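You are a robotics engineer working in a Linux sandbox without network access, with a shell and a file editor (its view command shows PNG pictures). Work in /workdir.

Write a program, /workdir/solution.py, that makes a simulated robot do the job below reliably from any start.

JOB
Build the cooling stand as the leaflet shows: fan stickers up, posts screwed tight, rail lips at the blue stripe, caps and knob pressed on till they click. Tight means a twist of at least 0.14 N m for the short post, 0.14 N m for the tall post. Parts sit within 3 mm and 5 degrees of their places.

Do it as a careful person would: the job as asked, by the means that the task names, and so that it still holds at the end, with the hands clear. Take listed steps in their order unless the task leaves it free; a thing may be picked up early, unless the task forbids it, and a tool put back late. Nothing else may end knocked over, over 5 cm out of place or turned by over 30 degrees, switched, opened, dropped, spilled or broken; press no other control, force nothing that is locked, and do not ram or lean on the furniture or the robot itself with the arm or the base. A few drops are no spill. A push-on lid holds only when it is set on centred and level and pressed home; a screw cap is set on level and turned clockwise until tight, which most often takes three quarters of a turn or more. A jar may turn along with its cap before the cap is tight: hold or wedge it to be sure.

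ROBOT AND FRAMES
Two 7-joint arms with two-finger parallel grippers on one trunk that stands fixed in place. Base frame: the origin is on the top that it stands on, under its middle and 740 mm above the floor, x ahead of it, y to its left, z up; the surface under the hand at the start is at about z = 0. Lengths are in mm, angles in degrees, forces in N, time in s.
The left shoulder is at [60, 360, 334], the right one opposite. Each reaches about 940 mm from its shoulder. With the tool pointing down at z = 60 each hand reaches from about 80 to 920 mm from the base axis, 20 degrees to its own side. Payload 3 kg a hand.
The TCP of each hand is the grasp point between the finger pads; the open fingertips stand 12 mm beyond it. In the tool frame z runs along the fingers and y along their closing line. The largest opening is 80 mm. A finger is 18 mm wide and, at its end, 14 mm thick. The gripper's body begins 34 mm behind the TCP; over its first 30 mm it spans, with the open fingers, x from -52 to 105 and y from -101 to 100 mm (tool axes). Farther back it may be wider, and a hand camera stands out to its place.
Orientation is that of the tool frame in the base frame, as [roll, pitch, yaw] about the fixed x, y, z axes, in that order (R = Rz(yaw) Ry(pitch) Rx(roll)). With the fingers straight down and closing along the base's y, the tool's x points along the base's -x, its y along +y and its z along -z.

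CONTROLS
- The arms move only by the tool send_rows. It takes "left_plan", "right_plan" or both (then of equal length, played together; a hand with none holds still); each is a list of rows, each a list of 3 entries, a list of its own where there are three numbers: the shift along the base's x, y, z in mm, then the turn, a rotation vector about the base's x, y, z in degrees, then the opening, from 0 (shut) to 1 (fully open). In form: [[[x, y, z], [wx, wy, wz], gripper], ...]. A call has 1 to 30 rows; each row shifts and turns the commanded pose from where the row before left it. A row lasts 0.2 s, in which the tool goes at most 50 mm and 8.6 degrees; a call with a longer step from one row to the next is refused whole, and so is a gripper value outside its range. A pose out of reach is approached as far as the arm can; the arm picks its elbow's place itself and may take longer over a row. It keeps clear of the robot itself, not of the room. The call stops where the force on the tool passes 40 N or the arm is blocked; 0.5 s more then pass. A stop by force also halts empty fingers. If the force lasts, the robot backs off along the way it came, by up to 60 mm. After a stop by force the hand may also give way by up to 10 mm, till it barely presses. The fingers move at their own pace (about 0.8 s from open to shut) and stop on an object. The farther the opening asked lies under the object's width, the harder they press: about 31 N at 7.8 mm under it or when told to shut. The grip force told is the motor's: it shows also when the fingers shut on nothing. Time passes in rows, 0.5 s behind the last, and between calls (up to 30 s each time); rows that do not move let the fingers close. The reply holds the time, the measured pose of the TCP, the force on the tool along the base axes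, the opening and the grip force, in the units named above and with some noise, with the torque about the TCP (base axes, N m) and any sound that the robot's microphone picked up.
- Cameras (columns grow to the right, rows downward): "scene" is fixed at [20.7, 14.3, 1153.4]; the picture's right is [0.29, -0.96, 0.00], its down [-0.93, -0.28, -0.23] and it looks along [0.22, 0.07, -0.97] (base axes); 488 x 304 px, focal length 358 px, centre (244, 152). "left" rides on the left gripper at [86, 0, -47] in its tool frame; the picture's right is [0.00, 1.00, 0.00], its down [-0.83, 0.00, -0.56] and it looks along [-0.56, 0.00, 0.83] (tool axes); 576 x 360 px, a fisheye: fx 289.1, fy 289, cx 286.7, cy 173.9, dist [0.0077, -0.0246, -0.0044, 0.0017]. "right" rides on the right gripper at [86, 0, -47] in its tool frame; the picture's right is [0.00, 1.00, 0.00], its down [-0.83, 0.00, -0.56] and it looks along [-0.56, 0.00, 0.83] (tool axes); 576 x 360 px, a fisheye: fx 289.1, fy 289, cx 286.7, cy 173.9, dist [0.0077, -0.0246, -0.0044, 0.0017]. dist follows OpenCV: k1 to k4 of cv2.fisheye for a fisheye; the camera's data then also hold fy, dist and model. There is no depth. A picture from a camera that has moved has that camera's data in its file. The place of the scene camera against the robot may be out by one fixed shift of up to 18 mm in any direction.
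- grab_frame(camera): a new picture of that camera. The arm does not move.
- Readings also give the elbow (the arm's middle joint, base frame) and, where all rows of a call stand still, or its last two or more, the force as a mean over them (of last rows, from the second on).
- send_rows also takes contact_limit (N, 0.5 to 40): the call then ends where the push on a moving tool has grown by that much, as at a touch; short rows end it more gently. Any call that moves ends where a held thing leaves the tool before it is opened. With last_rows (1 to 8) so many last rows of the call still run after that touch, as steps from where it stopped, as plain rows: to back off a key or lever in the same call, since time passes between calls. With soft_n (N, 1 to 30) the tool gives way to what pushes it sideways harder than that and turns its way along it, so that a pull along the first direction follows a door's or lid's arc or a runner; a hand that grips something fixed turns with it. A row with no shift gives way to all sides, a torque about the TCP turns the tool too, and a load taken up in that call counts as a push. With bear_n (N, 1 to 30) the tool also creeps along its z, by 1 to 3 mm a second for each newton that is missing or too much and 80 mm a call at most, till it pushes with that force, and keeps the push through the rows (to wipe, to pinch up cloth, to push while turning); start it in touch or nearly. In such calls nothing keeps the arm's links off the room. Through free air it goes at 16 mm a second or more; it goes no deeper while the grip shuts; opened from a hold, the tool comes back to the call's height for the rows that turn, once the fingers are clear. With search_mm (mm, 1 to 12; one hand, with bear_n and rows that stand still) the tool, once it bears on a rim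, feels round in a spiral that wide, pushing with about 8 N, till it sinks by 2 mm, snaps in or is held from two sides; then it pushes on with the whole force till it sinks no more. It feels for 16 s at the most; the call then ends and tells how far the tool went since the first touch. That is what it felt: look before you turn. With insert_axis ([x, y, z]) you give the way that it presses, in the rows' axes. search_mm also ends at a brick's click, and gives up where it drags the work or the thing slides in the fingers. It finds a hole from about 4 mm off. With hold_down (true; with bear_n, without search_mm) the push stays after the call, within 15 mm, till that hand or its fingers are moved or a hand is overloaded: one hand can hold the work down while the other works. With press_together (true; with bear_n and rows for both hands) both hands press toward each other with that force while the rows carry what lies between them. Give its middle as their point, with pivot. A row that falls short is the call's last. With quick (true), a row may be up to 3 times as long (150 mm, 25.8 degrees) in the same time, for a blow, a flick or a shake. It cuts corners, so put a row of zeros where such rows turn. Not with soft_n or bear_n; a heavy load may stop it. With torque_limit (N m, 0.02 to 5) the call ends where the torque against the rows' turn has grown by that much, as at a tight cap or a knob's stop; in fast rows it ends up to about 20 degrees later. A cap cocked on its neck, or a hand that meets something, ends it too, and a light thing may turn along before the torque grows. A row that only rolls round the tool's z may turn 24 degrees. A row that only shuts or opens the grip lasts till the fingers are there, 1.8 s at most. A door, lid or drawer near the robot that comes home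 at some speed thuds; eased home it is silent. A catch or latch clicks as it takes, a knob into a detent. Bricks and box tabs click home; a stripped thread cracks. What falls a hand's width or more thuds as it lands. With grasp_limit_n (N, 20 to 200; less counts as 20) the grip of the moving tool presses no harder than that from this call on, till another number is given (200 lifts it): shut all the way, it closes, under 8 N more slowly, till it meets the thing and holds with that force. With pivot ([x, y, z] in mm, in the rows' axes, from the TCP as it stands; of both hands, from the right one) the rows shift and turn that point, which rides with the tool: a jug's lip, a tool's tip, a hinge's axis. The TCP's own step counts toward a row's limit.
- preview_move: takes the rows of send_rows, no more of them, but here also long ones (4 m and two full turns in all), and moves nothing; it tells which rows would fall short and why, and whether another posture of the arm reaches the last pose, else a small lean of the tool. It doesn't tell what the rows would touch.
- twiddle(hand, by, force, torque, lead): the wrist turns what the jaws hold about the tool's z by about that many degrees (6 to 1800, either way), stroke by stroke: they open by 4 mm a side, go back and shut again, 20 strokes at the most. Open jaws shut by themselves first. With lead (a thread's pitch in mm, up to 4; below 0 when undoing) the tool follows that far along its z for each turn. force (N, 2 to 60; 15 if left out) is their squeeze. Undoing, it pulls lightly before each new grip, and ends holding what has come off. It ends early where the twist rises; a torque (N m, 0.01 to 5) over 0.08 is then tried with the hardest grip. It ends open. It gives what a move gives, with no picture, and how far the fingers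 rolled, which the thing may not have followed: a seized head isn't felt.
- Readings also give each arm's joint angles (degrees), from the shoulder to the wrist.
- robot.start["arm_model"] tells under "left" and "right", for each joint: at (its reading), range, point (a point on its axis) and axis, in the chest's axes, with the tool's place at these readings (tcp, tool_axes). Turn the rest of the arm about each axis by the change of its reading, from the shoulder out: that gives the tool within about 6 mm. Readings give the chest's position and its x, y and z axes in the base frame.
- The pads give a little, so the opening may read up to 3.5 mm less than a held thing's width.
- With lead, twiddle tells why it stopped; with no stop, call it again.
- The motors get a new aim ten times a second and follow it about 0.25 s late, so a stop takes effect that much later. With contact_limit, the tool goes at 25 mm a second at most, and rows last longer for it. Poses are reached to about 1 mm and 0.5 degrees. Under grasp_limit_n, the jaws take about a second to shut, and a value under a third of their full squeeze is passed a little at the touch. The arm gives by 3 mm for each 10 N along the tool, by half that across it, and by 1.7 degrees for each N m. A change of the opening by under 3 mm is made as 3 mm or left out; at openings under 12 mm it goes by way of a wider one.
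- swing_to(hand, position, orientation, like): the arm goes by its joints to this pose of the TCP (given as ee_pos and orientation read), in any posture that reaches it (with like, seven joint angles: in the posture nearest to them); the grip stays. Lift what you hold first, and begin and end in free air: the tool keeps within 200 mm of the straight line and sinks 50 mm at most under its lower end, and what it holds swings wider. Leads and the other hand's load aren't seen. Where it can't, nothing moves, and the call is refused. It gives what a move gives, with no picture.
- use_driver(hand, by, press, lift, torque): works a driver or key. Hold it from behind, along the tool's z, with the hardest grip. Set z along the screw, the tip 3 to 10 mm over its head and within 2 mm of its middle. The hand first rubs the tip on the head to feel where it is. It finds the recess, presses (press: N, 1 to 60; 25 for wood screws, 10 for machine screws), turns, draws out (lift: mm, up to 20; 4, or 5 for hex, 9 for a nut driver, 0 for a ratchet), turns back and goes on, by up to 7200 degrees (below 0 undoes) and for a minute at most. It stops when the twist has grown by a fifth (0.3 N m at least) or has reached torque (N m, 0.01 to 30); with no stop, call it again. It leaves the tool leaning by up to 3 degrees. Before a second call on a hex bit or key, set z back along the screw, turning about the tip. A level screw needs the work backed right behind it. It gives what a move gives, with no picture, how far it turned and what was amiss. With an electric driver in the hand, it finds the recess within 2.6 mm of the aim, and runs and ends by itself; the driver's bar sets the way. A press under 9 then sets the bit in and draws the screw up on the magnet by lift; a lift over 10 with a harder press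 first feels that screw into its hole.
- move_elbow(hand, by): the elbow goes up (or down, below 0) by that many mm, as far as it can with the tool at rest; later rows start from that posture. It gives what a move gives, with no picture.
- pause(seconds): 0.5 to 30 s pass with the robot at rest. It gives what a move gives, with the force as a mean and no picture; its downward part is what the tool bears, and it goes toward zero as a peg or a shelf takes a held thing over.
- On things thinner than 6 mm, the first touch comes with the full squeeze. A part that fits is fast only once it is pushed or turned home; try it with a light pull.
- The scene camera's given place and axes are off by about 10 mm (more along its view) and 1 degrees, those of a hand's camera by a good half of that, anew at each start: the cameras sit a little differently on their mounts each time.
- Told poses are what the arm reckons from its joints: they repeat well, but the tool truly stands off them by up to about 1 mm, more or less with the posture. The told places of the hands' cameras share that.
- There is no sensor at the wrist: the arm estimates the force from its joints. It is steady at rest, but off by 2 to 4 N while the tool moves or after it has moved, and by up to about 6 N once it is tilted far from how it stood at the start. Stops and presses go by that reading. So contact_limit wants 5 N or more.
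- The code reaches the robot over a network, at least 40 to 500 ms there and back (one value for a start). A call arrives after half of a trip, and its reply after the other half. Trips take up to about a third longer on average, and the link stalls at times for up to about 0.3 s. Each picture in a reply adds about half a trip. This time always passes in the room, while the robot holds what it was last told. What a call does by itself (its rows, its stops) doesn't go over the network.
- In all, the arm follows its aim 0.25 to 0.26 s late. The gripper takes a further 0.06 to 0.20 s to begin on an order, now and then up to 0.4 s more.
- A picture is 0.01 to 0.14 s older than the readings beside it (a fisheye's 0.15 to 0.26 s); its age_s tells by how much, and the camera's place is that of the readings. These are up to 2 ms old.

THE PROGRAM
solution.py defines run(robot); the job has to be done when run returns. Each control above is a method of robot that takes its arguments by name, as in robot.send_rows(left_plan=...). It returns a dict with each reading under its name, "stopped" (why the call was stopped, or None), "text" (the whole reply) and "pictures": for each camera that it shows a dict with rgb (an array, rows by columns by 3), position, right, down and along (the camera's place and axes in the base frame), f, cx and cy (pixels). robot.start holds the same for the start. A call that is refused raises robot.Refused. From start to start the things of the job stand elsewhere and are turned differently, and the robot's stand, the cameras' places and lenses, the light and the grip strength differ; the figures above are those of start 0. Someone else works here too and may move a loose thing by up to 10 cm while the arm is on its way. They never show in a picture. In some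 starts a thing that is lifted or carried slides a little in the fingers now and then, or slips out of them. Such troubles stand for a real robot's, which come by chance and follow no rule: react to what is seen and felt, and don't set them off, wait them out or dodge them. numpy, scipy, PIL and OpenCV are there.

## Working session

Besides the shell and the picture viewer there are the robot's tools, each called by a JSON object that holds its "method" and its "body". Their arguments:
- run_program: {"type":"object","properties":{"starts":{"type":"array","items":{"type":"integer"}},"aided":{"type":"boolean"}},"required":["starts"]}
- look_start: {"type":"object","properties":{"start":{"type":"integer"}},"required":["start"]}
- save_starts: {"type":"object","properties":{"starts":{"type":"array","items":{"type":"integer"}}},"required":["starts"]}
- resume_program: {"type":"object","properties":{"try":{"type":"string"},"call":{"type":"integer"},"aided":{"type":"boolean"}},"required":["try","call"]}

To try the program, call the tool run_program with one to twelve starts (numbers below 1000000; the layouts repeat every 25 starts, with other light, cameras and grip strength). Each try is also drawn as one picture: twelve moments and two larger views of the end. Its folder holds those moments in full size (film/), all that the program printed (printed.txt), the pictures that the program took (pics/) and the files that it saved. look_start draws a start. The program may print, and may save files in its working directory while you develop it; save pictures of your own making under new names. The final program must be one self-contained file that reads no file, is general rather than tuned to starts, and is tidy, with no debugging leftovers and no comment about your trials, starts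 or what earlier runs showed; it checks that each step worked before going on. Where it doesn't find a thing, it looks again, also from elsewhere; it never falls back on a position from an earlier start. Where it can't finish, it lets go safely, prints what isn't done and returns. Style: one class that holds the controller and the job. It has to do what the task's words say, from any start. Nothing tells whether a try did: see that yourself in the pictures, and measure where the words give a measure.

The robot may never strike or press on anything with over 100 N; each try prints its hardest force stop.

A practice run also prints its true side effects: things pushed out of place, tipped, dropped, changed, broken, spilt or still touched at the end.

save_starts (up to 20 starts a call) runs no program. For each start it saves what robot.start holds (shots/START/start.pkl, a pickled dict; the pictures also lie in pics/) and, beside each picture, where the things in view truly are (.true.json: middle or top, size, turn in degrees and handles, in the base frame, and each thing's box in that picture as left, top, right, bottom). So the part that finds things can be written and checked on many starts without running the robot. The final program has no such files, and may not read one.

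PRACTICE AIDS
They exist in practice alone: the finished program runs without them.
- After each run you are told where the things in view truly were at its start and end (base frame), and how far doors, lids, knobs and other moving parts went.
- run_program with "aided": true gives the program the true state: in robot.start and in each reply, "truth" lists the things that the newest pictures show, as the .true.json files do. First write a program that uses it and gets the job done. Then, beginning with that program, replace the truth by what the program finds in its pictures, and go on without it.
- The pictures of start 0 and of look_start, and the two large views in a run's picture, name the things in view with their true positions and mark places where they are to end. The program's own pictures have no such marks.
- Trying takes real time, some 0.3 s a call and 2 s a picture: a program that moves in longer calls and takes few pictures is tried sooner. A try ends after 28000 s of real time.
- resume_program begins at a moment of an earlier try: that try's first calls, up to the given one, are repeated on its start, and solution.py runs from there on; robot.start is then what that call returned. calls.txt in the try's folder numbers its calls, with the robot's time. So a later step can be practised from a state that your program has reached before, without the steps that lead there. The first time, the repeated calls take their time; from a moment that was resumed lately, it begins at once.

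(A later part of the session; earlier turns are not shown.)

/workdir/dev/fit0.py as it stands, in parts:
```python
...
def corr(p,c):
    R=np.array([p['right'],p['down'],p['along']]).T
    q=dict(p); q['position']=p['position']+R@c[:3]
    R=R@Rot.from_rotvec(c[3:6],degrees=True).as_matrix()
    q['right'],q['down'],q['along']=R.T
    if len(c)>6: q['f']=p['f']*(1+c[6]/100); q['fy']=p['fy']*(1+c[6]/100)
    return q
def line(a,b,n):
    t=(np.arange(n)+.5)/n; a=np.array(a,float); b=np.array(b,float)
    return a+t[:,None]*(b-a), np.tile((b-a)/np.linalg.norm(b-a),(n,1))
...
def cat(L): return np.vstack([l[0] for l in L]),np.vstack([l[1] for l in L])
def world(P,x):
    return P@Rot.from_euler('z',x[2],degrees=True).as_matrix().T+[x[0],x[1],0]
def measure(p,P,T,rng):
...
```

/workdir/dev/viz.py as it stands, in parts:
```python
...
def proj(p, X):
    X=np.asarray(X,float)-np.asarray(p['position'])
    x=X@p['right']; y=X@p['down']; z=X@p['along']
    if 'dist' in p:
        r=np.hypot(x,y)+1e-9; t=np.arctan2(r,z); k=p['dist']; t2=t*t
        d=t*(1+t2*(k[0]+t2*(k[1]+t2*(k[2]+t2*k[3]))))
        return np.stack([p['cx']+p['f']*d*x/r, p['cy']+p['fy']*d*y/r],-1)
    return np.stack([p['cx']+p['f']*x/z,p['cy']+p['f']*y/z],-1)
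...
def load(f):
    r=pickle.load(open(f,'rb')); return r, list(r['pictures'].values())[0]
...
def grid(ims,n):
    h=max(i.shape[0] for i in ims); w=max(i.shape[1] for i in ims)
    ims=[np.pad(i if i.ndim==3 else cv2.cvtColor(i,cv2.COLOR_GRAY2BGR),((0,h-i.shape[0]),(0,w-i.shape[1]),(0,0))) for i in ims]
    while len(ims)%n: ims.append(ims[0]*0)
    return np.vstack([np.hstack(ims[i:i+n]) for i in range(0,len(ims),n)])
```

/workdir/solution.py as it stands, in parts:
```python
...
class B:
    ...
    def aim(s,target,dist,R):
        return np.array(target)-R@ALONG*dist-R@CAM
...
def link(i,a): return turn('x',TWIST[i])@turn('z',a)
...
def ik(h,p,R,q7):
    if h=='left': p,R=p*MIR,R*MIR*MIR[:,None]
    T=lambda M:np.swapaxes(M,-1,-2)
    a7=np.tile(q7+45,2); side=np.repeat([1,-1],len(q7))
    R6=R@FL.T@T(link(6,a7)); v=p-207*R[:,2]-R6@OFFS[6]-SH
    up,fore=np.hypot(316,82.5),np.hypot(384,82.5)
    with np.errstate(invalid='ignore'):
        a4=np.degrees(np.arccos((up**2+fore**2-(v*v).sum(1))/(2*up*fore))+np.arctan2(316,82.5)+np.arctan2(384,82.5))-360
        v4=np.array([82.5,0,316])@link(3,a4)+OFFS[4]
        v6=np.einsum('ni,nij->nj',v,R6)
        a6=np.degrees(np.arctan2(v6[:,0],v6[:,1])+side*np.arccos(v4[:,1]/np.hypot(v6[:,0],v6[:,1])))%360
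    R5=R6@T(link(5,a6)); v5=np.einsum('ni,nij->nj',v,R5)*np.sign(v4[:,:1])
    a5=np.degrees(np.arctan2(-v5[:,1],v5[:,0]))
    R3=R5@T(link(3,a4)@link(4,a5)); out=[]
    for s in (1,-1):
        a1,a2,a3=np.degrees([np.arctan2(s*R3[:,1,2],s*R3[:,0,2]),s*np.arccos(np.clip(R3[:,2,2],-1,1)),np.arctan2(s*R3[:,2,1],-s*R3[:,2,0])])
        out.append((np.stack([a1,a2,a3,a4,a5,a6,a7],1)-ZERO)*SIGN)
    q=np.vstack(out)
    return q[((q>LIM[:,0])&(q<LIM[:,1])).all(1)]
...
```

View /workdir/m.png

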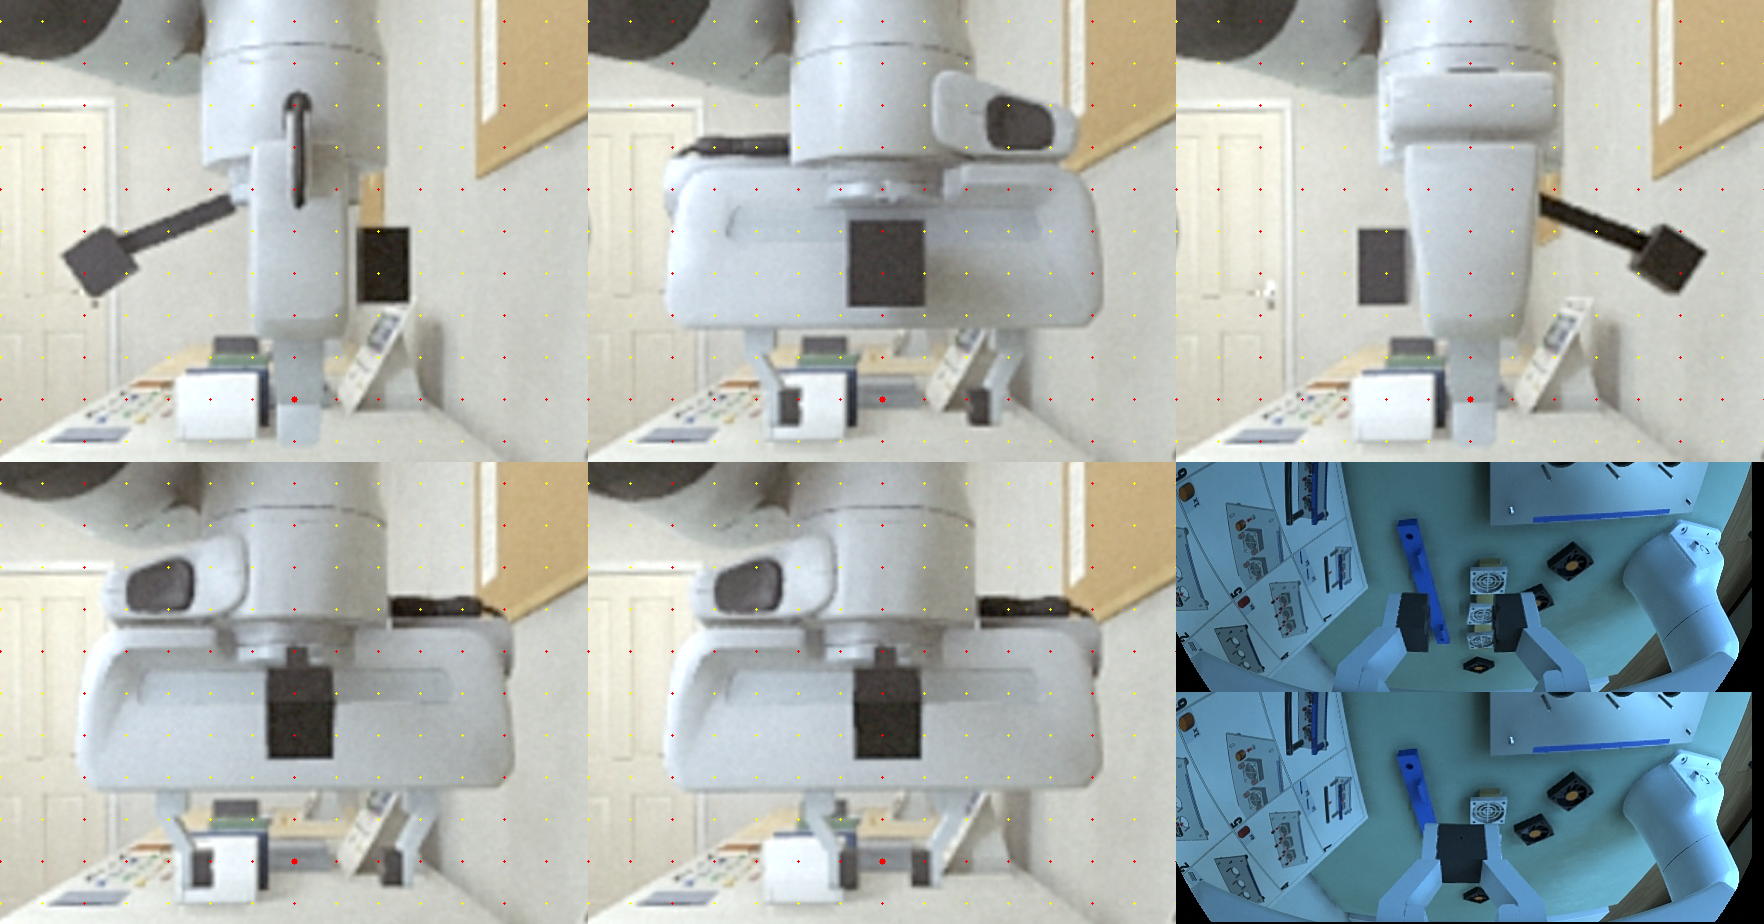

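```bash
cd /workdir
mkdir -p src && cat > src/a_geometry.py <<'E'
"""Builds the laptop cooling stand in the leaflet's order: fans, guards, caps, knob, posts, rails.

Lengths are in mm and angles in degrees. A pose is a 4 x 4 matrix. A solid is (pose, half size, round): a box, or a
cylinder about its own z. A part's frame lies in the middle of its underside, as it sits in the finished stand.
"""
import heapq
import itertools
from types import SimpleNamespace as Record

import cv2
import numpy as np
from numpy.linalg import inv, norm
from scipy.spatial.transform import Rotation

HANDS = ('left', 'right')


# ---------------------------------------------------------------------------------------------------- geometry

def turn(axis, degrees):
    """Rotation matrices about a named axis, one for each angle."""
    angle = np.radians(np.asarray(degrees, float))
    i, j, k = np.roll([0, 1, 2], -'xyz'.index(axis))
    matrix = np.zeros(angle.shape + (3, 3))
    matrix[..., i, i] = 1
    matrix[..., j, j] = matrix[..., k, k] = np.cos(angle)
    matrix[..., k, j] = np.sin(angle)
    matrix[..., j, k] = -np.sin(angle)
    return matrix


def frame(origin=(0, 0, 0), yaw=0, pitch=0, roll=0):
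    pose = np.eye(4)
    pose[:3, :3] = turn('z', yaw) @ turn('y', pitch) @ turn('x', roll)
    pose[:3, 3] = origin
    return pose


def tool_frame(origin, yaw, tilt=0):
    """A tool pose with the fingers down. At yaw 0 its camera looks along +x; a positive tilt raises the camera."""
    return frame(origin, yaw, tilt + 180)


def carry(pose, points):
    return np.asarray(points, float) @ pose[:3, :3].T + pose[:3, 3]


def nudged(pose, shift, spin=(0, 0, 0)):
    """The pose shifted along the base axes and turned about its own origin by a rotation vector."""
    result = pose.copy()
    result[:3, :3] = cv2.Rodrigues(np.radians(spin))[0] @ pose[:3, :3]
    result[:3, 3] += shift
    return result


def raised(pose, height):
    return nudged(pose, (0, 0, height))


def difference(start, end):
    """The shift and the rotation vector that lead from one pose to another."""
    return end[:3, 3] - start[:3, 3], Rotation.from_matrix(end[:3, :3] @ start[:3, :3].T).as_rotvec(degrees=True)


def heading(vector):
    return np.degrees(np.arctan2(vector[1], vector[0]))


def box(length, width, bottom, top, x=0, y=0):
    return frame((x, y, (bottom + top) / 2)), np.array([length, width, top - bottom]) / 2, False


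def rod(diameter, bottom, top, x=0, y=0):
    return box(diameter, diameter, bottom, top, x, y)[:2] + (True,)


def placed(solids, pose):
    return [(pose @ own, half, is_round) for own, half, is_round in solids]


def in_solids(solids, points):
    """The points in each solid's own frame, and the solids' half sizes."""
    poses = np.array([solid[0] for solid in solids])
    axes = poses[:, :3, :3].transpose(1, 0, 2).reshape(3, -1)
    local = (points @ axes).reshape(points.shape[:-1] + (len(solids), 3))
    return local - np.einsum('ni,nij->nj', poses[:, :3, 3], poses[:, :3, :3]), np.array([solid[1] for solid in solids])


def distance(solids, points):
    """Signed distance from each point to the nearest solid."""
    if not solids:
        return np.full(points.shape[:-1], np.inf)
    local, half = in_solids(solids, points)
    is_round = np.array([solid[2] for solid in solids])
    x, y, z = np.moveaxis(np.abs(local), -1, 0)
    a, c = np.where(is_round, np.sqrt(x * x + y * y), x) - half[:, 0], z - half[:, 2]
    b = np.where(is_round, -np.inf, y - half[:, 1])
    outside = np.sqrt(np.maximum(a, 0) ** 2 + np.maximum(b, 0) ** 2 + np.maximum(c, 0) ** 2)
    return (outside + np.minimum(np.maximum(np.maximum(a, b), c), 0)).min(-1)


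def hidden(solids, eye, points, margin=0.0):
    """Which of the points the solids, grown by the margin, hide from the eye."""
    if not solids or not len(points):
        return np.zeros(len(points), bool)
    local, half = in_solids(solids, points)
    start, half = in_solids(solids, eye)[0], half + margin
    way = local - start + 1e-9
    is_round = np.array([solid[2] for solid in solids])
    near, far = (-np.sign(way) * half - start) / way, (np.sign(way) * half - start) / way
    a, b = (way[..., :2] ** 2).sum(-1), (way[..., :2] * start[:, :2]).sum(-1)
    square = b * b - a * ((start[:, :2] ** 2).sum(-1) - half[:, 0] ** 2)
    root = np.sign(square) * np.sqrt(np.abs(square))
    enter = np.where(is_round, (-b - root) / a, np.maximum(near[..., 0], near[..., 1]))
    leave = np.where(is_round, (-b + root) / a, np.minimum(far[..., 0], far[..., 1]))
    enter, leave = np.maximum(enter, near[..., 2]), np.minimum(leave, far[..., 2])
    return (np.maximum(enter, 0) < np.minimum(leave, 1)).any(-1)


def corners(solid):
    """Points whose convex hull is the solid."""
    pose, half, is_round = solid
    angle = np.radians(np.arange(0, 360, 18))
    ring = np.c_[np.cos(angle), np.sin(angle)] if is_round else np.array([(1, 1), (-1, 1), (-1, -1), (1, -1)])
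    return carry(pose, np.vstack([np.c_[ring, np.full(len(ring), side)] for side in (-1, 1)]) * half)


def spheres(*rows):
    """Rows of (xs, ys, zs, radius), each spread over all its combinations, as an array of x, y, z, radius."""
    return np.array([spot for row in rows for spot in itertools.product(*map(np.atleast_1d, row))], float)


# ---------------------------------------------------------------------------------------------------- the robot

SHOULDER = np.array([60.0, -360.0, 334.0])          # of the right arm; the left arm is its mirror image
MIRROR = np.array([1.0, -1.0, 1.0])
LINK_TWIST = (0, -90, 90, 90, -90, 90, 90)
LINK_OFFSET = np.array([[0, 0, 0], [0, 0, 0], [0, -316, 0], [82.5, 0, 0], [-82.5, 384, 0], [0, 0, 0], [88, 0, 0]])
JOINT_SIGN, JOINT_ZERO = np.array([1, 1, 1, -1, 1, -1, 1]), np.array([0, 0, 0, 0, 0, 180, 45])
TOOL_LENGTH, TOOL_TURN = 207, turn('z', 135)
HOME = np.array([0.0, -35.0, 0.0, 140.0, 0.0, 75.0, 0.0])
LINK_SPHERES = (
    spheres((0, (-80, -30), 0, 58)),
    spheres((0, 0, (30, 80), 58), (0, (-70, -130, -190), 0, 60)),
    spheres((0, 0, -70, 60), (82, (20, 60), 0, 56)),
    spheres((0, 0, (20, 60), 56), (-82, (60, 110), 0, 58)),
    spheres((0, 0, -220, 55), (0, 52, -175, 45), (0, 85, (-125, -70), 36), (0, (30, 80), 0, 52)),
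    spheres((0, 0, 9, 52), (88, (-20, 35), 0, 50)))
ARM_RADII = np.concatenate([link[:, 3] for link in LINK_SPHERES])
ARM_LINKS = np.concatenate([np.full(len(link), i) for i, link in enumerate(LINK_SPHERES)])
HAND_BODY = spheres(((-13, 13), np.linspace(-95, 95, 14), -41, 11), (0, np.linspace(-78, 78, 6), (-64, -88), 31),
                    (92, 0, -66, 22), (55, 0, -83, 14), (-47, (-11, 11), (-51, -76), 8),
                    (0, 0, (-135, -170), 49), (0, (-68, 68), -130, 28))
ROBOT_BASE = [rod(116, 0, 60), box(130, 70, 40, 135, 15), rod(60, 0, 1200)] + [
    solid for y in (-360, 360) for solid in (box(226, 190, 0, 30, 19, y), box(154, 150, 0, 140, -17, y),
                                             rod(150, 0, 145, 60, y), rod(122, 0, 395, 60, y))]


def link_turn(index, angle):
    return turn('x', LINK_TWIST[index]) @ turn('z', angle)


def arm_frames(hand, joints):
    """Origins and axes of the seven links and of the tool, for one posture or many."""
    angles = np.asarray(joints) * JOINT_SIGN + JOINT_ZERO
    origin, axes, links = SHOULDER + np.zeros(angles.shape[:-1] + (3,)), np.eye(3), []
    for i in range(7):
        origin, axes = origin + axes @ LINK_OFFSET[i], axes @ link_turn(i, angles[..., i])
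        links.append((origin, axes))
    side = MIRROR if hand == 'left' else np.ones(3)
    links.append((origin + axes[..., 2] * TOOL_LENGTH, axes @ TOOL_TURN * side))
    return [(origin * side, axes * side[:, None]) for origin, axes in links]


def tool_pose(hand, joints):
    pose = np.eye(4)
    pose[:3, 3], pose[:3, :3] = arm_frames(hand, joints)[-1]
    return pose


def on_link(link, points):
    origin, axes = link
    return points[:, :3] @ np.swapaxes(axes, -1, -2) + origin[..., None, :]


def arm_points(links):
    return np.concatenate([on_link(link, shape) for link, shape in zip(links, LINK_SPHERES)], axis=-2)


def finger_points(opening):
    """Small spheres over both fingers."""
    one = spheres(((-9, 0, 9), (0, 7, 14), (12, 3), 1), ((-9, 9), (0, 15), -6, 1), ((-6, 6), 19, (-17, -27), 8))
    one[:, 1] += opening / 2
    return np.vstack([one, one * [1, -1, 1, 1]])


def finger_solids(opening):
    """What the hand hides from its own camera."""
    return [box(46, 206, -110, -33)] + [solid for side in (-1, 1) for solid in (
        box(18, 15, -8, 12, 0, side * (opening / 2 + 7.5)), box(22, 20, -22, -4, 0, side * (opening / 2 + 15)),
        box(22, 16, -34, -20, 0, side * (opening / 2 + 20)))]


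def postures(hand, pose, limits, step=4.0):
    """The joint angles that give a tool pose, for a spread of angles of the last joint."""
    side = MIRROR if hand == 'left' else np.ones(3)
    tcp, axes = pose[:3, 3] * side, pose[:3, :3] * side * side[:, None]
    in_plane = heading(tcp - SHOULDER) - heading(axes[:, 1]) + 90
    last = np.arange(limits[6, 0] + (in_plane - limits[6, 0]) % step, limits[6, 1], step) + JOINT_ZERO[6]
    a7, branch = np.tile(last, 2), np.repeat([1, -1], len(last))
    link6 = axes @ TOOL_TURN.T @ link_turn(6, a7).transpose(0, 2, 1)
    wrist = tcp - TOOL_LENGTH * axes[:, 2] - link6 @ LINK_OFFSET[6] - SHOULDER
    upper, fore = np.hypot(316, 82.5), np.hypot(384, 82.5)
    with np.errstate(invalid='ignore'):
        elbow = np.arccos((upper ** 2 + fore ** 2 - (wrist ** 2).sum(1)) / (2 * upper * fore))
        a4 = np.degrees(elbow + np.arctan2(316, 82.5) + np.arctan2(384, 82.5)) - 360
        in4 = np.array([82.5, 0, 316]) @ link_turn(3, a4) + LINK_OFFSET[4]
        in6 = np.einsum('ni,nij->nj', wrist, link6)
        a6 = np.degrees(np.arctan2(in6[:, 0], in6[:, 1]) + branch * np.arccos(in4[:, 1] / norm(in6[:, :2], axis=1)))
    link5 = link6 @ link_turn(5, a6).transpose(0, 2, 1)
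    in5 = np.einsum('ni,nij->nj', wrist, link5) * np.sign(in4[:, :1])
    a5 = np.degrees(np.arctan2(-in5[:, 1], in5[:, 0]))
    link3 = link5 @ (link_turn(3, a4) @ link_turn(4, a5)).transpose(0, 2, 1)
    found = []
    for s in (1, -1):
        a1, a3 = np.arctan2(s * link3[:, 1, 2], s * link3[:, 0, 2]), np.arctan2(s * link3[:, 2, 1], -s * link3[:, 2, 0])
        shoulder = np.degrees([a1, s * np.arccos(np.clip(link3[:, 2, 2], -1, 1)), a3])
        found.append((np.c_[shoulder.T, a4, a5, a6 % 360, a7] - JOINT_ZERO) * JOINT_SIGN)
    found = np.vstack(found)
    return found[((found > limits[:, 0] + 3) & (found < limits[:, 1] - 3)).all(1)]


E
cat > dev/t4.py <<'E'
from fit0 import *
xl,xr=pickle.load(open('x_lr.pkl','rb'))
pics=[corr(load(f'/workdir/runs/005_start0/leaf{k}.pkl')[1],xl[3:9]) for k in (0,2,3,5,6,8)]+[corr(load('/workdir/runs/005_start0/top13.pkl')[1],xl[3:9]),corr(load('/workdir/runs/006_start0/r16.pkl')[1],xr[3:9])]
def model(m):
    w,z0,dx,z1=m
    c=[(-w,0,z0),(w,0,z0),(w,dx,z1),(-w,dx,z1)]
    return cat([line(c[i],c[(i+1)%4],30) for i in range(4)])
x=np.r_[540,185,-92,210,1,140,263]
for it,rng in enumerate((25,20,12,8,6,4,3)):
    P,T=model(x[3:]); Rw=Rot.from_euler('z',x[2],degrees=True).as_matrix()
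    M=[measure(p,world(P,x),T@Rw.T,rng) for p in pics]
    o=least_squares(lambda x:np.concatenate([((proj(p,world(model(x[3:])[0],x))-u)*n).sum(1)[ok] for p,(u,n,ok) in zip(pics,M)]),x,loss='cauchy',f_scale=rng/6); x=o.x
    print(np.round(x,1),np.median(abs(o.fun)))
ims=[]
for p in pics[:2]+pics[4:]:
    im=p['rgb'][:,:,::-1].copy()
    for u in proj(p,world(model(x[3:])[0],x)): cv2.circle(im,tuple(u.astype(int)),1,(0,255,255),-1)
    ims.append(im[::-1,::-1])
cv2.imwrite('/workdir/m.png',grid(ims,3))
E
cd dev; python3 t4.py
```

```text
[537.6 182.7 -91.5 209.3  13.7 144.9 259.7] 3.4051603503009504
[535.7 182.2 -91.4 208.4  15.3 144.3 260.6] 3.134461823922546
[535.6 182.1 -91.4 208.   16.2 142.4 260.9] 1.8439849355070441
[536.8 182.5 -91.5 208.3  16.  141.1 260.6] 1.374615179321798
[539.  184.4 -92.3 209.6  12.7 141.3 260.1] 0.8360161705361757
[539.9 184.8 -92.5 209.9  12.2 140.7 260.1] 0.4617640813861285
[540.1 184.8 -92.5 209.9  12.2 140.5 260.1] 0.3335683179534308
```

View /workdir/m.png

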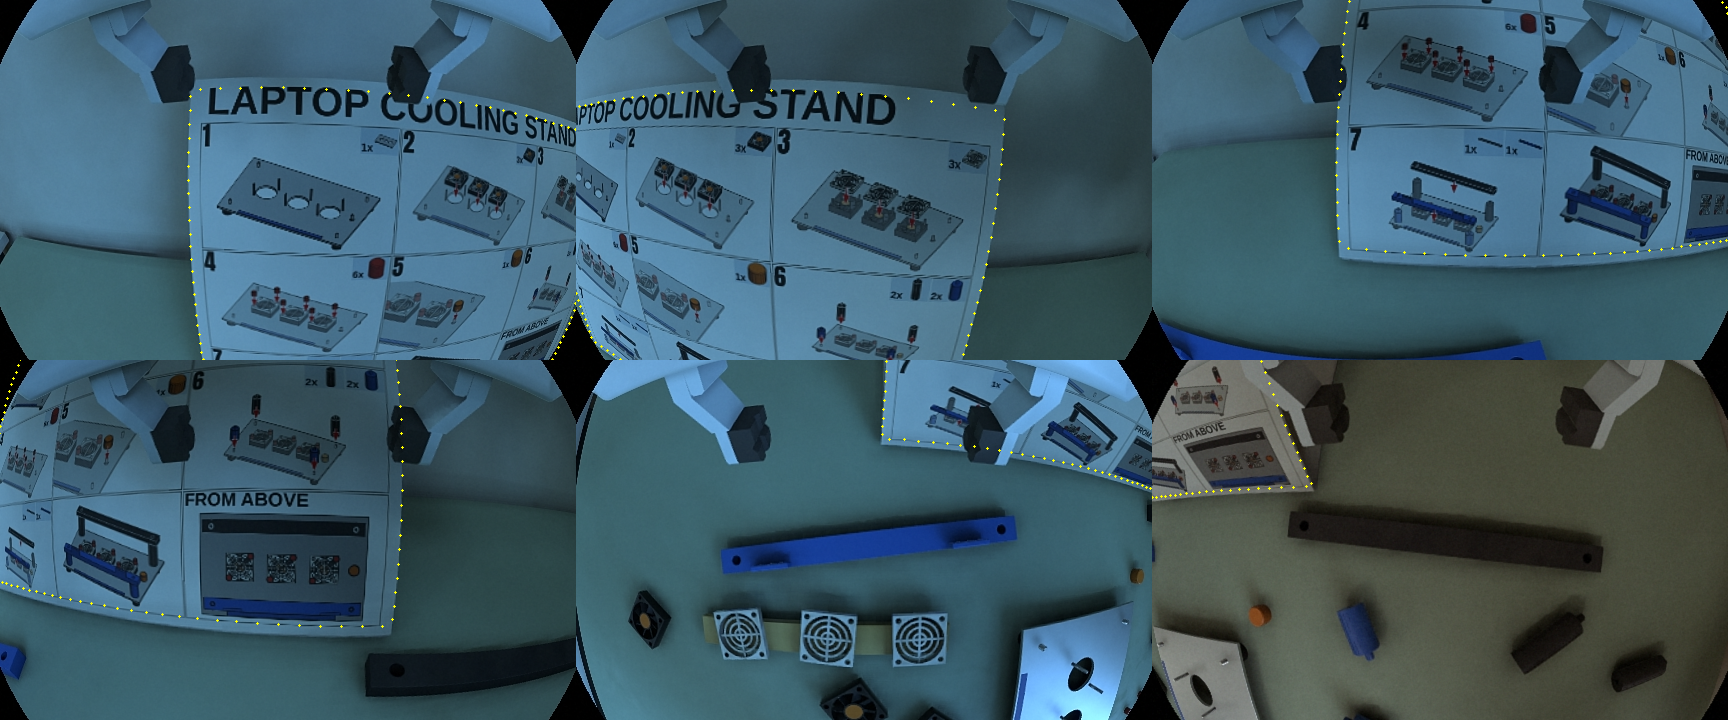

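```bash
cd /workdir && python3 - <<'E'
s=open('src/a_geometry.py').read()
a=s.index('ROBOT_BASE = ['); b=s.index('\n\n\ndef link_turn')
s=s[:a]+'''CAMERA_STAND = [rod(116, 0, 60), box(130, 70, 40, 135, 15), rod(60, 0, 1200)]
ARM_BASE = {hand: [box(226, 190, 0, 30, 19, y), box(154, 150, 0, 140, -17, y), rod(150, 0, 145, 60, y),
                   rod(122, 0, 395, 60, y)] for hand, y in zip(HANDS, (360, -360))}'''+s[b:]
s=s.replace("from scipy.spatial.transform import Rotation","from scipy.spatial.distance import cdist\nfrom scipy.spatial.transform import Rotation")
s=s.replace('''def finger_points(''','''def sphere_gap(points, radii, others, other_radii):
    """The least gap between each set of spheres and one other set."""
    gaps = cdist(points.reshape(-1, 3), others) - other_radii
    return (gaps.min(1).reshape(points.shape[:-1]) - radii).min(-1)


def finger_points(''')
open('src/a_geometry.py','w').write(s)
E
cat > src/b_parts.py <<'E'
# ---------------------------------------------------------------------------------------------------- the parts

def outline(solid):
    """Samples of a solid's edges: rows of point, direction and the normals of the two faces that meet there."""
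    pose, half, is_round = solid
    if is_round:
        angle = np.radians(np.arange(0, 361, 6 if half[0] > 4 else 15))
        ring = half[0] * np.c_[np.cos(angle), np.sin(angle), 0 * angle]
    else:
        ring = np.array([(1, 1, 0), (-1, 1, 0), (-1, -1, 0), (1, -1, 0), (1, 1, 0)]) * half
    up = np.array([0, 0, 1.0])
    faces = np.cross(np.diff(ring, axis=0), up)
    rows = []
    for i, face in enumerate(faces):
        rows += [segment(ring[i] + side * half[2] * up, ring[i + 1] + side * half[2] * up, side * up, face)
                 for side in (-1, 1)]
        rows.append(segment(ring[i] - half[2] * up, ring[i] + half[2] * up, faces[i - 1], face, 1.5))
    rows = np.concatenate(rows) @ pose[:3, :3].T
    rows[:, 0] += pose[:3, 3]
    return rows


def segment(start, end, face=(0, 0, 1), other=(0, 0, 0), spacing=3.0):
    """Edge samples along a line. Without a second face it is a mark, seen wherever its face is."""
    start, way = np.array(start, float), np.subtract(end, start)
    count = int(np.ceil(norm(way) / spacing))
    return np.array([(start + way * (i + 0.5) / count, way / norm(way), face, other) for i in range(count)], float)


def path(points, face=(0, 0, 1)):
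    return np.concatenate([segment(start, end, face) for start, end in zip(points, points[1:])])


def circle(radius, x, y, z, up=1):
    """Edge samples round a hole or a mark in a face that looks up or down."""
    angle = np.linspace(0, 2 * np.pi, int(12 + 2 * radius), endpoint=False)
    return np.array([((x + radius * np.cos(a), y + radius * np.sin(a), z), (-np.sin(a), np.cos(a), 0), (0, 0, up),
                      (0, 0, 0)) for a in angle])


def model(colour, solids, marks=(), **more):
    edges = [outline(solid) for solid in solids]
    owner = np.concatenate([np.full(len(rows), i) for i, rows in enumerate(edges)]
                           + [np.zeros(len(rows), int) for rows in marks])
    hull = np.vstack([corners(solid) for solid in solids])
    return Record(colour=colour, solids=solids, edges=np.concatenate(edges + list(marks)), owner=owner, hull=hull,
                  **more)


def corner_holes(z, up=1):
    return [circle(2.5, x, y, z, up) for x in (-20, 20) for y in (-20, 20)]


def rail_holes(z, up=1):
    return [circle(4.75, x, 0, z, up) for x in (-STUD_X, STUD_X)]


def post(colour, length):
    return model(colour, [rod(25, 0, length), rod(7.5, length, length + 9)], [circle(3.15, 0, 0, 0, -1)])


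PLATE_TOP, PIN_TOP, STUD_TOP, SHAFT_TOP = 24, 54, 34, 37
FAN_X, STUD_X, STUD_Y = (-75, 0, 75), 128, 72
PINS = [(x + side * 20, side * 20) for x in FAN_X for side in (-1, 1)]
STUDS = [(x, y) for y in (-STUD_Y, STUD_Y) for x in (-STUD_X, STUD_X)]
STRIPE = [(-100, -93, 24), (100, -93, 24), (100, -85, 24), (-100, -85, 24), (-100, -93, 24)]
MODELS = {
    'plate': model('grey', [box(300, 190, 18, PLATE_TOP)], [circle(22, x, 0, 24) for x in FAN_X] + [path(STRIPE)]),
    'fan': model('black', [box(50, 50, 0, 15)],
                 [circle(9, 0, 0, 15), circle(23, 0, 0, 15)] + corner_holes(15) + corner_holes(0, -1)),
    'guard': model('white', [box(50, 50, 0, 8)], [circle(22.5, 0, 0, 8)] + corner_holes(8) + corner_holes(0, -1)),
    'cap': model('red', [rod(12, 0, 13)]),
    'knob': model('orange', [rod(20, 0, 16)]),
    'short post': post('blue', 42),
    'tall post': post('black', 66),
    'lipped rail': model('blue', [box(290, 24, 0, 14), box(36, 4, 14, 28, -90, -10), box(36, 4, 14, 28, 90, -10)],
                         rail_holes(14)),
    'plain rail': model('black', [box(290, 24, 0, 14)], rail_holes(14)),
    'leaflet': model('white', [(frame(roll=60) @ frame((0, 153, -1)), np.array([210, 152, 1.0]), False)]),
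}
PLATE_PARTS = ([rod(4, PLATE_TOP, PIN_TOP, *spot) for spot in PINS] + [rod(6, PLATE_TOP, SHAFT_TOP, STUD_X, 0)]
               + [rod(6, PLATE_TOP, STUD_TOP, *spot) for spot in STUDS])
LEAFLET_BULK = [(frame(roll=60) @ frame((0, 153, -30)), np.array([215, 157, 35.0]), False), box(430, 125, 0, 220, 0, 160)]


E
cat > src/d_motion.py <<'E'
class Trouble(Exception):
    """A step could not be carried out."""


class StandBuilder:
    """Drives both arms, keeps track of where things are, and builds the stand."""

    def __init__(self, robot):
        self.robot = robot
        self.now = dict(robot.start)
        self.limits = np.array(robot.start['arm_model']['right']['range'])
        self.aim = {hand: self.pose(hand) for hand in HANDS}
        self.jaws = {hand: 1.0 for hand in HANDS}
        self.mount = {hand: np.eye(4) for hand in HANDS}
        self.held = {hand: None for hand in HANDS}
        self.plate = None
        self.leaflet = None
        self.wall = -570.0
        self.parts = []

    # ------------------------------------------------------------------------------------------ readings and rows

    def pose(self, hand):
        roll, pitch, yaw = self.now[hand + '_orientation']
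        return frame(self.now[hand + '_ee_pos'], yaw, pitch, roll)

    def joints(self, hand):
        return np.array(self.now[hand + '_joint angles'])

    def opening(self, hand):
        return self.now[hand + '_gripper_width']

    def send(self, hand, rows, **options):
        """Plays rows of (shift, spin) and keeps the commanded pose up to date."""
        plan = [[list(map(float, shift)), list(map(float, spin)), self.jaws[hand]] for shift, spin in rows]
        self.now = self.robot.send_rows(**{hand + '_plan': plan}, **options)
        for shift, spin in rows:
            self.aim[hand] = nudged(self.aim[hand], shift, spin)
        if self.now['stopped'] or 'bear_n' in options:
            self.aim[hand] = self.pose(hand)
        return not self.now['stopped']

    def rows_to(self, hand, goal, step):
        shift, spin = difference(self.aim[hand], goal)
        count = int(max(1, np.ceil(norm(shift) / step), np.ceil(norm(spin) / 8)))
        return [(shift / count, spin / count)] * count

    def glide(self, hand, goal, step=25, **options):
        """Goes straight to a pose and comes to rest. Tells whether nothing stopped it."""
        rows = self.rows_to(hand, goal, step) + STILL
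        return all(self.send(hand, rows[i:i + 30], **options) for i in range(0, len(rows), 30))

    def grip(self, hand, width):
        self.jaws[hand] = float(np.clip(width / 80, 0, 1))
        self.send(hand, STILL)

    # ------------------------------------------------------------------------------------------ keeping clear

    def room(self):
        """The walls and the leaflet. Until the leaflet is found, the whole back of the table counts as taken."""
        walls = [box(3000, 200, 0, 2000, 0, self.wall - 100), box(200, 3000, 0, 2000, 890)]
        if self.leaflet is not None:
            return walls + placed(LEAFLET_BULK, self.leaflet)
        return walls + [solid for y in (-400, 0, 400) for solid in placed(LEAFLET_BULK, frame((470, y, 0), -90))]

    def things(self, without=()):
        """The plate and the parts that are not in a hand."""
        solids = [solid for part in self.parts if part.pose is not None and not any(part is other for other in without)
                  for solid in placed(part.model.solids, part.pose)]
        if self.plate is not None:
            solids += placed(MODELS['plate'].solids + PLATE_PARTS, self.plate)
        return solids

    def arm_spheres(self, hand):
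        links = arm_frames(hand, self.joints(hand))
        shape = np.vstack([HAND_BODY, finger_points(self.opening(hand))[-4:]])
        return np.vstack([arm_points(links), on_link(links[-1], shape)]), np.r_[ARM_RADII, shape[:, 3]]

    def arm_gap(self, hand, links):
        """How far the arm's links stay from the room, from the robot and from what may stand on the table."""
        other = HANDS[hand == 'left']
        points = arm_points(links)
        far = ARM_LINKS >= 3
        return np.minimum.reduce([
            (distance(self.room() + CAMERA_STAND + ARM_BASE[other], points) - ARM_RADII).min(-1),
            (distance(ARM_BASE[hand], points[:, far]) - ARM_RADII[far]).min(-1),
            (points[..., 2] - ARM_RADII).min(-1) - 80,
            sphere_gap(points, ARM_RADII, *self.arm_spheres(other))])

    def self_gap(self, links, shape):
        """How far the wrist, the hand and its load stay from the shoulder and the upper arm."""
        points = arm_points(links)
        outer = np.concatenate([points[:, -5:], on_link(links[-1], shape)], axis=1)
        inner = ARM_LINKS <= 1
        gaps = norm(outer[:, :, None] - points[:, None, inner], axis=-1) - ARM_RADII[inner]
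        return (gaps.min(2) - np.r_[ARM_RADII[-5:], shape[:, 3]]).min(1)

    def hand_gap(self, hand, points, radii, without=()):
        """How far spheres on the hand stay from everything but the table."""
        fixed = self.room() + CAMERA_STAND + ARM_BASE['left'] + ARM_BASE['right']
        return np.minimum.reduce([(distance(self.things(without), points) - radii).min(-1),
                                  (distance(fixed, points) - radii).min(-1) - 4,
                                  sphere_gap(points, radii, *self.arm_spheres(HANDS[hand == 'left'])) - 10])

    def strain(self, hand, joints):
        """What speaks against each posture: joints near their ends, an elbow swung out, a singular arm, little room."""
        links = arm_frames(hand, joints)
        gap = np.minimum(self.arm_gap(hand, links), self.self_gap(links, HAND_BODY[-7:]))
        spare = np.minimum(joints - self.limits[:, 0], self.limits[:, 1] - joints)
        jacobian = np.stack([np.c_[np.cross(axes[..., 2], links[-1][0] - origin) / 300, axes[..., 2]]
                             for origin, axes in links[:7]], axis=1)
        weakest = np.linalg.svd(jacobian, compute_uv=False)[:, -1]
        cost = ((np.maximum(25 - spare, 0) / 12) ** 2).sum(1) + (0.15 / weakest) ** 2 + (joints[:, 2] / 70) ** 2 \
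            + (joints[:, 4] / 130) ** 2 + (np.maximum(45 - gap, 0) / 25) ** 2
        return np.where(gap > 5, cost, np.inf)

    def reach(self, hand, poses):
        """The best posture in which to begin a straight run through the poses, and its cost."""
        first = track = cost = None
        for pose in poses:
            joints = postures(hand, pose, self.limits)
            if not len(joints):
                return np.inf, None
            strain = self.strain(hand, joints)
            if first is None:
                first, track, cost = joints, joints, strain
                continue
            jumps = cdist(track, joints)
            nearest = jumps.argmin(1)
            track, cost = joints[nearest], np.maximum(cost, strain[nearest]) + (jumps.min(1) / 50) ** 4
        cost = cost + np.abs(first - self.joints(hand)).max(1) / 400
        return (cost.min(), first[cost.argmin()]) if cost.min() < 25 else (np.inf, None)

    def way_gaps(self, hand, joints):
        """The least gap of arm, hand and load in each of the postures."""
        shape = np.vstack([HAND_BODY, finger_points(self.opening(hand))[::3]])
        part = self.held[hand]
        if part is not None:
            edge = part.model.edges[:, 0]
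            load = carry(part.grasp, edge[np.linspace(0, len(edge) - 1, 60).astype(int)])
            shape = np.vstack([shape, np.c_[load, np.full(len(load), 2)]])
        links = arm_frames(hand, joints)
        points = on_link(links[-1], shape)
        return np.minimum.reduce([self.arm_gap(hand, links) + 10, self.self_gap(links, shape) + 10,
                                  self.hand_gap(hand, points, shape[:, 3]), (points[..., 2] - shape[:, 3]).min(1) - 10])

    def way_is_clear(self, hand, start, end):
        """Whether a swing of all joints from one posture to another keeps clear; near its ends it may be as tight."""
        joints = np.linspace(start, end, int(np.abs(end - start).max() / 4) + 3)
        gaps, share = self.way_gaps(hand, joints), np.linspace(0, 1, len(joints))
        wanted = np.minimum(22, np.minimum(gaps[0] + 60 * share, gaps[-1] + 60 * (1 - share)) - 6)
        return bool((gaps >= np.maximum(wanted, min(gaps[0], gaps[-1], 2) - 1)).all())

    def route(self, hand, goal):
        """Postures that lead to the goal by clear swings."""
        start = self.joints(hand)
        stops = [start, goal]
        for end in (start, goal):
            for height in (70, 180):
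                above = postures(hand, raised(tool_pose(hand, end), height), self.limits)
                if len(above):
                    stops.append(above[norm(above - end, axis=1).argmin()])
        for share in (0, 0.5, 1):
            between = start + share * (goal - start)
            stops.append(np.r_[np.clip(between[0] + between[2], -20, 50), HOME[1:6], between[6]])
        stops += [np.r_[end[0], np.clip(end[1], -60, -10), end[2], 125, end[4], 80, end[6]] for end in (start, goal)]
        stops += [(stop + end) / 2 for stop in stops[-5:] for end in (start, goal)]
        queue, done = [(0.0, 0.0, [0])], set()
        while queue:
            _, length, way = heapq.heappop(queue)
            if way[-1] in done or (len(way) > 1 and not self.way_is_clear(hand, stops[way[-2]], stops[way[-1]])):
                continue
            if way[-1] == 1:
                return [stops[i] for i in way[1:]]
            done.add(way[-1])
            for i in set(range(len(stops))) - done:
                longer = length + 15 + norm(stops[i] - stops[way[-1]])
                heapq.heappush(queue, (longer + norm(stops[i] - goal) + 15 * (i != 1), longer, way + [i]))
        return None

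    def swing(self, hand, goal, splits=3):
        """Swings to a posture, in halves where the tool would stray far from the straight line."""
        start = self.joints(hand)
        tcp = arm_frames(hand, np.linspace(start, goal, 13))[-1][0]
        stray = norm(tcp - np.linspace(tcp[0], tcp[-1], 13), axis=1).max()
        if not splits or (stray < 130 and tcp[:, 2].min() > min(tcp[0, 2], tcp[-1, 2]) - 30):
            pose = tool_pose(hand, goal)
            angles = Rotation.from_matrix(pose[:3, :3]).as_euler('xyz', degrees=True)
            try:
                self.now = self.robot.swing_to(hand=hand, position=pose[:3, 3].tolist(), orientation=angles.tolist(),
                                               like=goal.tolist())
            except self.robot.Refused as refusal:
                if not splits:
                    raise Trouble(f'the {hand} arm would not swing: {refusal}')
            else:
                self.aim[hand] = self.pose(hand) if self.now['stopped'] else pose
                if self.now['stopped']:
                    raise Trouble(f"the {hand} arm was stopped on its way: {self.now['stopped']}")
                return
        self.swing(hand, (start + goal) / 2, splits - 1)
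        self.swing(hand, goal, splits - 1)

    def travel(self, hand, goal):
        way = self.route(hand, goal)
        if way is None:
            raise Trouble(f'the {hand} arm finds no clear way')
        for stop in way:
            self.swing(hand, stop)

    def visit(self, hand, poses):
        """Travels to the easiest of the poses. Tells whether one could be reached."""
        options = [self.reach(hand, [pose]) for pose in poses]
        for _, joints in sorted((option for option in options if option[1] is not None), key=lambda o: o[0]):
            if self.way_gaps(hand, joints[None])[0] > 15 and self.route(hand, joints) is not None:
                self.travel(hand, joints)
                return True
        return False

    def park(self, hand):
        """Draws an arm back over its own side, out of the other one's way."""
        rest = np.r_[-20 if hand == 'left' else -5, HOME[1:]]
        if np.abs(self.joints(hand) - rest)[:6].max() > 8:
            self.travel(hand, np.r_[rest[:6], np.clip(self.joints(hand)[6], -100, 30)])

E
sed -i "s/^HANDS = ('left', 'right')/HANDS = ('left', 'right')\nSTILL = [(np.zeros(3), np.zeros(3))]/" src/a_geometry.py
cat > dev/mk.sh <<'E'
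#!/bin/bash
cd /workdir; cat src/*.py "$@" > solution.py; cat src/*.py > dev/sol.py; python3 -m py_compile solution.py
E
chmod +x dev/mk.sh
cat > dev/exp_collect.py <<'E'

import pickle
CAMERA = np.array([86, 0, -47.])
def look_pose(target, yaw, tilt, dist):
    P = tool_frame((0,0,0), yaw, tilt)
    P[:3,3] = np.array(target) - P[:3,:3] @ (CAMERA + dist*np.array([-.5624,0,.8269]))
    return P
def run(robot):
    b = StandBuilder(robot); log=[]; truth={}
    def shot(h, tag):
        b.send(h, STILL)
        r = robot.grab_frame(camera=h); r={**b.now, **r}; r['tag']=tag; r['hand']=h; log.append(r)
        for t in r.get('truth',[]): truth[t['name'],tuple(t['centre'])]=t
    for t in robot.start['truth']: truth[t['name'],tuple(t['centre'])]=t
    for h in HANDS:
        P=b.pose(h); b.glide(h, nudged(P,(0,0,max(0,340-P[2,3]))))
    try:
      for h in HANDS: b.park(h)
      for h,spots in (('left',[(220,540),(450,500),(450,150),(220,100)]),('right',[(220,-430),(450,-430),(450,-80),(220,-80)])):
        for x,y in spots:
            if b.visit(h,[look_pose((x,y,0),0,34,420)]): shot(h,'survey')
            else: print('no',h,x,y)
        pl=[t for t in truth.values() if t['name']=='cooler plate'][0]
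        b.plate=frame(pl['centre'][:2]+[0],pl['yaw']); c=np.array(pl['centre'][:2]+[24.]); s=1 if h=='right' else -1
        for yaw,tilt,d in ((0,0,230),(60,25,260),(120,0,230),(180,0,230),(-60,0,230)):
            if b.visit(h,[look_pose(c,s*(yaw+k),tilt,d) for k in (0,-20,20)]): shot(h,'cal'); print(h,yaw,b.joints(h))
            else: print('no',h,yaw)
        b.park(h)
    finally:
        pickle.dump((robot.start,log,list(truth.values())),open('data.pkl','wb'))
E
dev/mk.sh dev/exp_collect.py && cat > dev/fake.py <<'E'
import sys,time; sys.path.insert(0,'/workdir/dev')
import numpy as np, pickle
from sol import *
np.set_printoptions(suppress=True,precision=2,linewidth=170)
class Fake:
    class Refused(Exception): pass
    def __init__(s,start): s.start=start; s.st=dict(start); s.n=0; s.lim=np.array(start['arm_model']['right']['range'])
    def setq(s,h,q):
        P=tool_pose(h,q); s.st=dict(s.st); s.st[h+'_joint angles']=list(q); s.st[h+'_ee_pos']=P[:3,3].tolist(); s.st[h+'_orientation']=Rotation.from_matrix(P[:3,:3]).as_euler('xyz',degrees=True).tolist()
    def swing_to(s,hand,position,orientation,like): s.setq(hand,np.array(like)); s.n+=1; return s.st
    def send_rows(s,**k):
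        for h in HANDS:
            if h+'_plan' in k:
                q=np.array(s.st[h+'_joint angles']); P=tool_pose(h,q)
                for d,w,g in k[h+'_plan']:
                    P=nudged(P,d,w)
                    if np.any(d) or np.any(w):
                        Q=postures(h,P,s.lim+[-3,3],1.); q=Q[norm(Q-q,axis=1).argmin()]
                s.setq(h,q); s.st[h+'_gripper_width']=g*80
        return s.st
    def grab_frame(s,camera): return {}
E
cd dev; python3 - <<'E'
from fake import *
import json,importlib.util,os
os.chdir('/tmp')
import runpy
g=runpy.run_path('/workdir/solution.py')
for s in (0,2,11,20):
    st=pickle.load(open(f'/workdir/shots/{s}/start.pkl','rb')); st['truth']=json.load(open(f'/workdir/shots/{s}/pics/000_scene.true.json'))['things']
    f=Fake(st); t=time.time(); g['run'](f); print(s,f.n,time.time()-t)
E
```

```text
no left 0
left 60 [ 57.15 -19.64  -3.11 158.11  -3.7   66.46  -3.33]
no left 120
left 180 [  91.92  -37.48  -56.21  169.96  -47.     43.75 -120.17]
left -60 [ 105.79  -43.21  -61.06  170.32  -53.14   48.48 -185.54]
right 0 [ 22.73  17.94  53.75 131.46 -22.75  39.97  92.93]
right 60 [ 63.31  21.67   4.89 106.82  10.11  74.1   23.49]
right 120 [ 68.8    8.12   0.   135.64  -0.    36.23 -51.2 ]
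right 180 [ 67.77  12.02   0.   129.96   0.    38.02 -92.23]
right -60 [  25.16   27.2    50.84  120.38  -29.7    45.67 -185.59]
0 21 0.4500114917755127
no left 0
left 60 [ 34.53 -20.15  -6.35 158.51  -7.42  66.35  -6.49]
left 120 [ -37.56  -59.57   70.81  170.28   65.87   63.17 -167.27]
left 180 [ -12.98  -30.93   43.78  170.95   35.35   37.94 -182.78]
left -60 [-24.14 -73.83  75.69 170.53  73.26  76.37  65.3 ]
right 0 [ 52.64  26.56  20.2  109.37 -12.36  46.16  59.49]
right 60 [62.21 45.09  3.84 68.18  7.75 89.54 23.85]
right 120 [ 66.43  23.75  -0.   111.7    0.    44.54 -33.57]
right 180 [ 64.75  29.7   -0.   101.93   0.    48.37 -95.25]
right -60 [  34.58   45.88   45.41   90.4   -36.43   59.42 -189.6 ]
2 23 0.4676656723022461
left 0 [ 67.98  13.38  -0.   127.93   0.    38.69  67.98]
left 60 [53.72 27.33  7.82 97.96  5.41 78.38 19.23]
left 120 [ 61.12  11.06   0.   131.37  -0.    37.56 -38.88]
left 180 [  59.55   16.71    0.    122.85    0.     40.44 -100.45]
left -60 [101.83  21.19 -34.44 121.11  17.6   42.52  96.08]
right 0 [ -2.67 -41.    62.98 168.05  52.54  47.42  31.83]
right 60 [ 43.02  -8.5   -2.4  146.86  -0.06  66.63   0.75]
right 120 [  33.5   -18.18   -0.    166.99    0.     31.19 -106.5 ]
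right 180 [  38.4   -12.62    0.    161.53    0.     31.1  -161.6 ]
right -60 [-14.98 -36.34  70.97 160.67  51.29  45.88  90.87]
11 23 0.5325913429260254
left 0 [ 65.19   0.83  -0.   145.65   0.    33.52  85.19]
left 60 [ 60.2   12.14  -0.36 120.44   0.    72.42  -0.17]
left 120 [ 56.09  -3.04   0.   150.58   0.    32.46 -43.91]
left 180 [  54.63    3.     -0.    142.77    0.     34.23 -105.37]
left -60 [ 65.03   2.96   0.   142.82  -0.    34.22 105.03]
right 0 [ 60.34  -9.64   0.   158.33   0.    31.32  80.34]
right 60 [ 17.87   2.27  33.78 134.5    4.03  68.17   9.58]
right 120 [ 47.86  -8.24  -0.   156.75  -0.    31.49 -92.14]
right 180 [  50.92   -2.55   -0.    149.98   -0.     32.58 -149.08]
right -60 [ 39.1   -7.79  22.16 155.58   5.58  31.77  96.32]
20 23 0.5583150386810303
```

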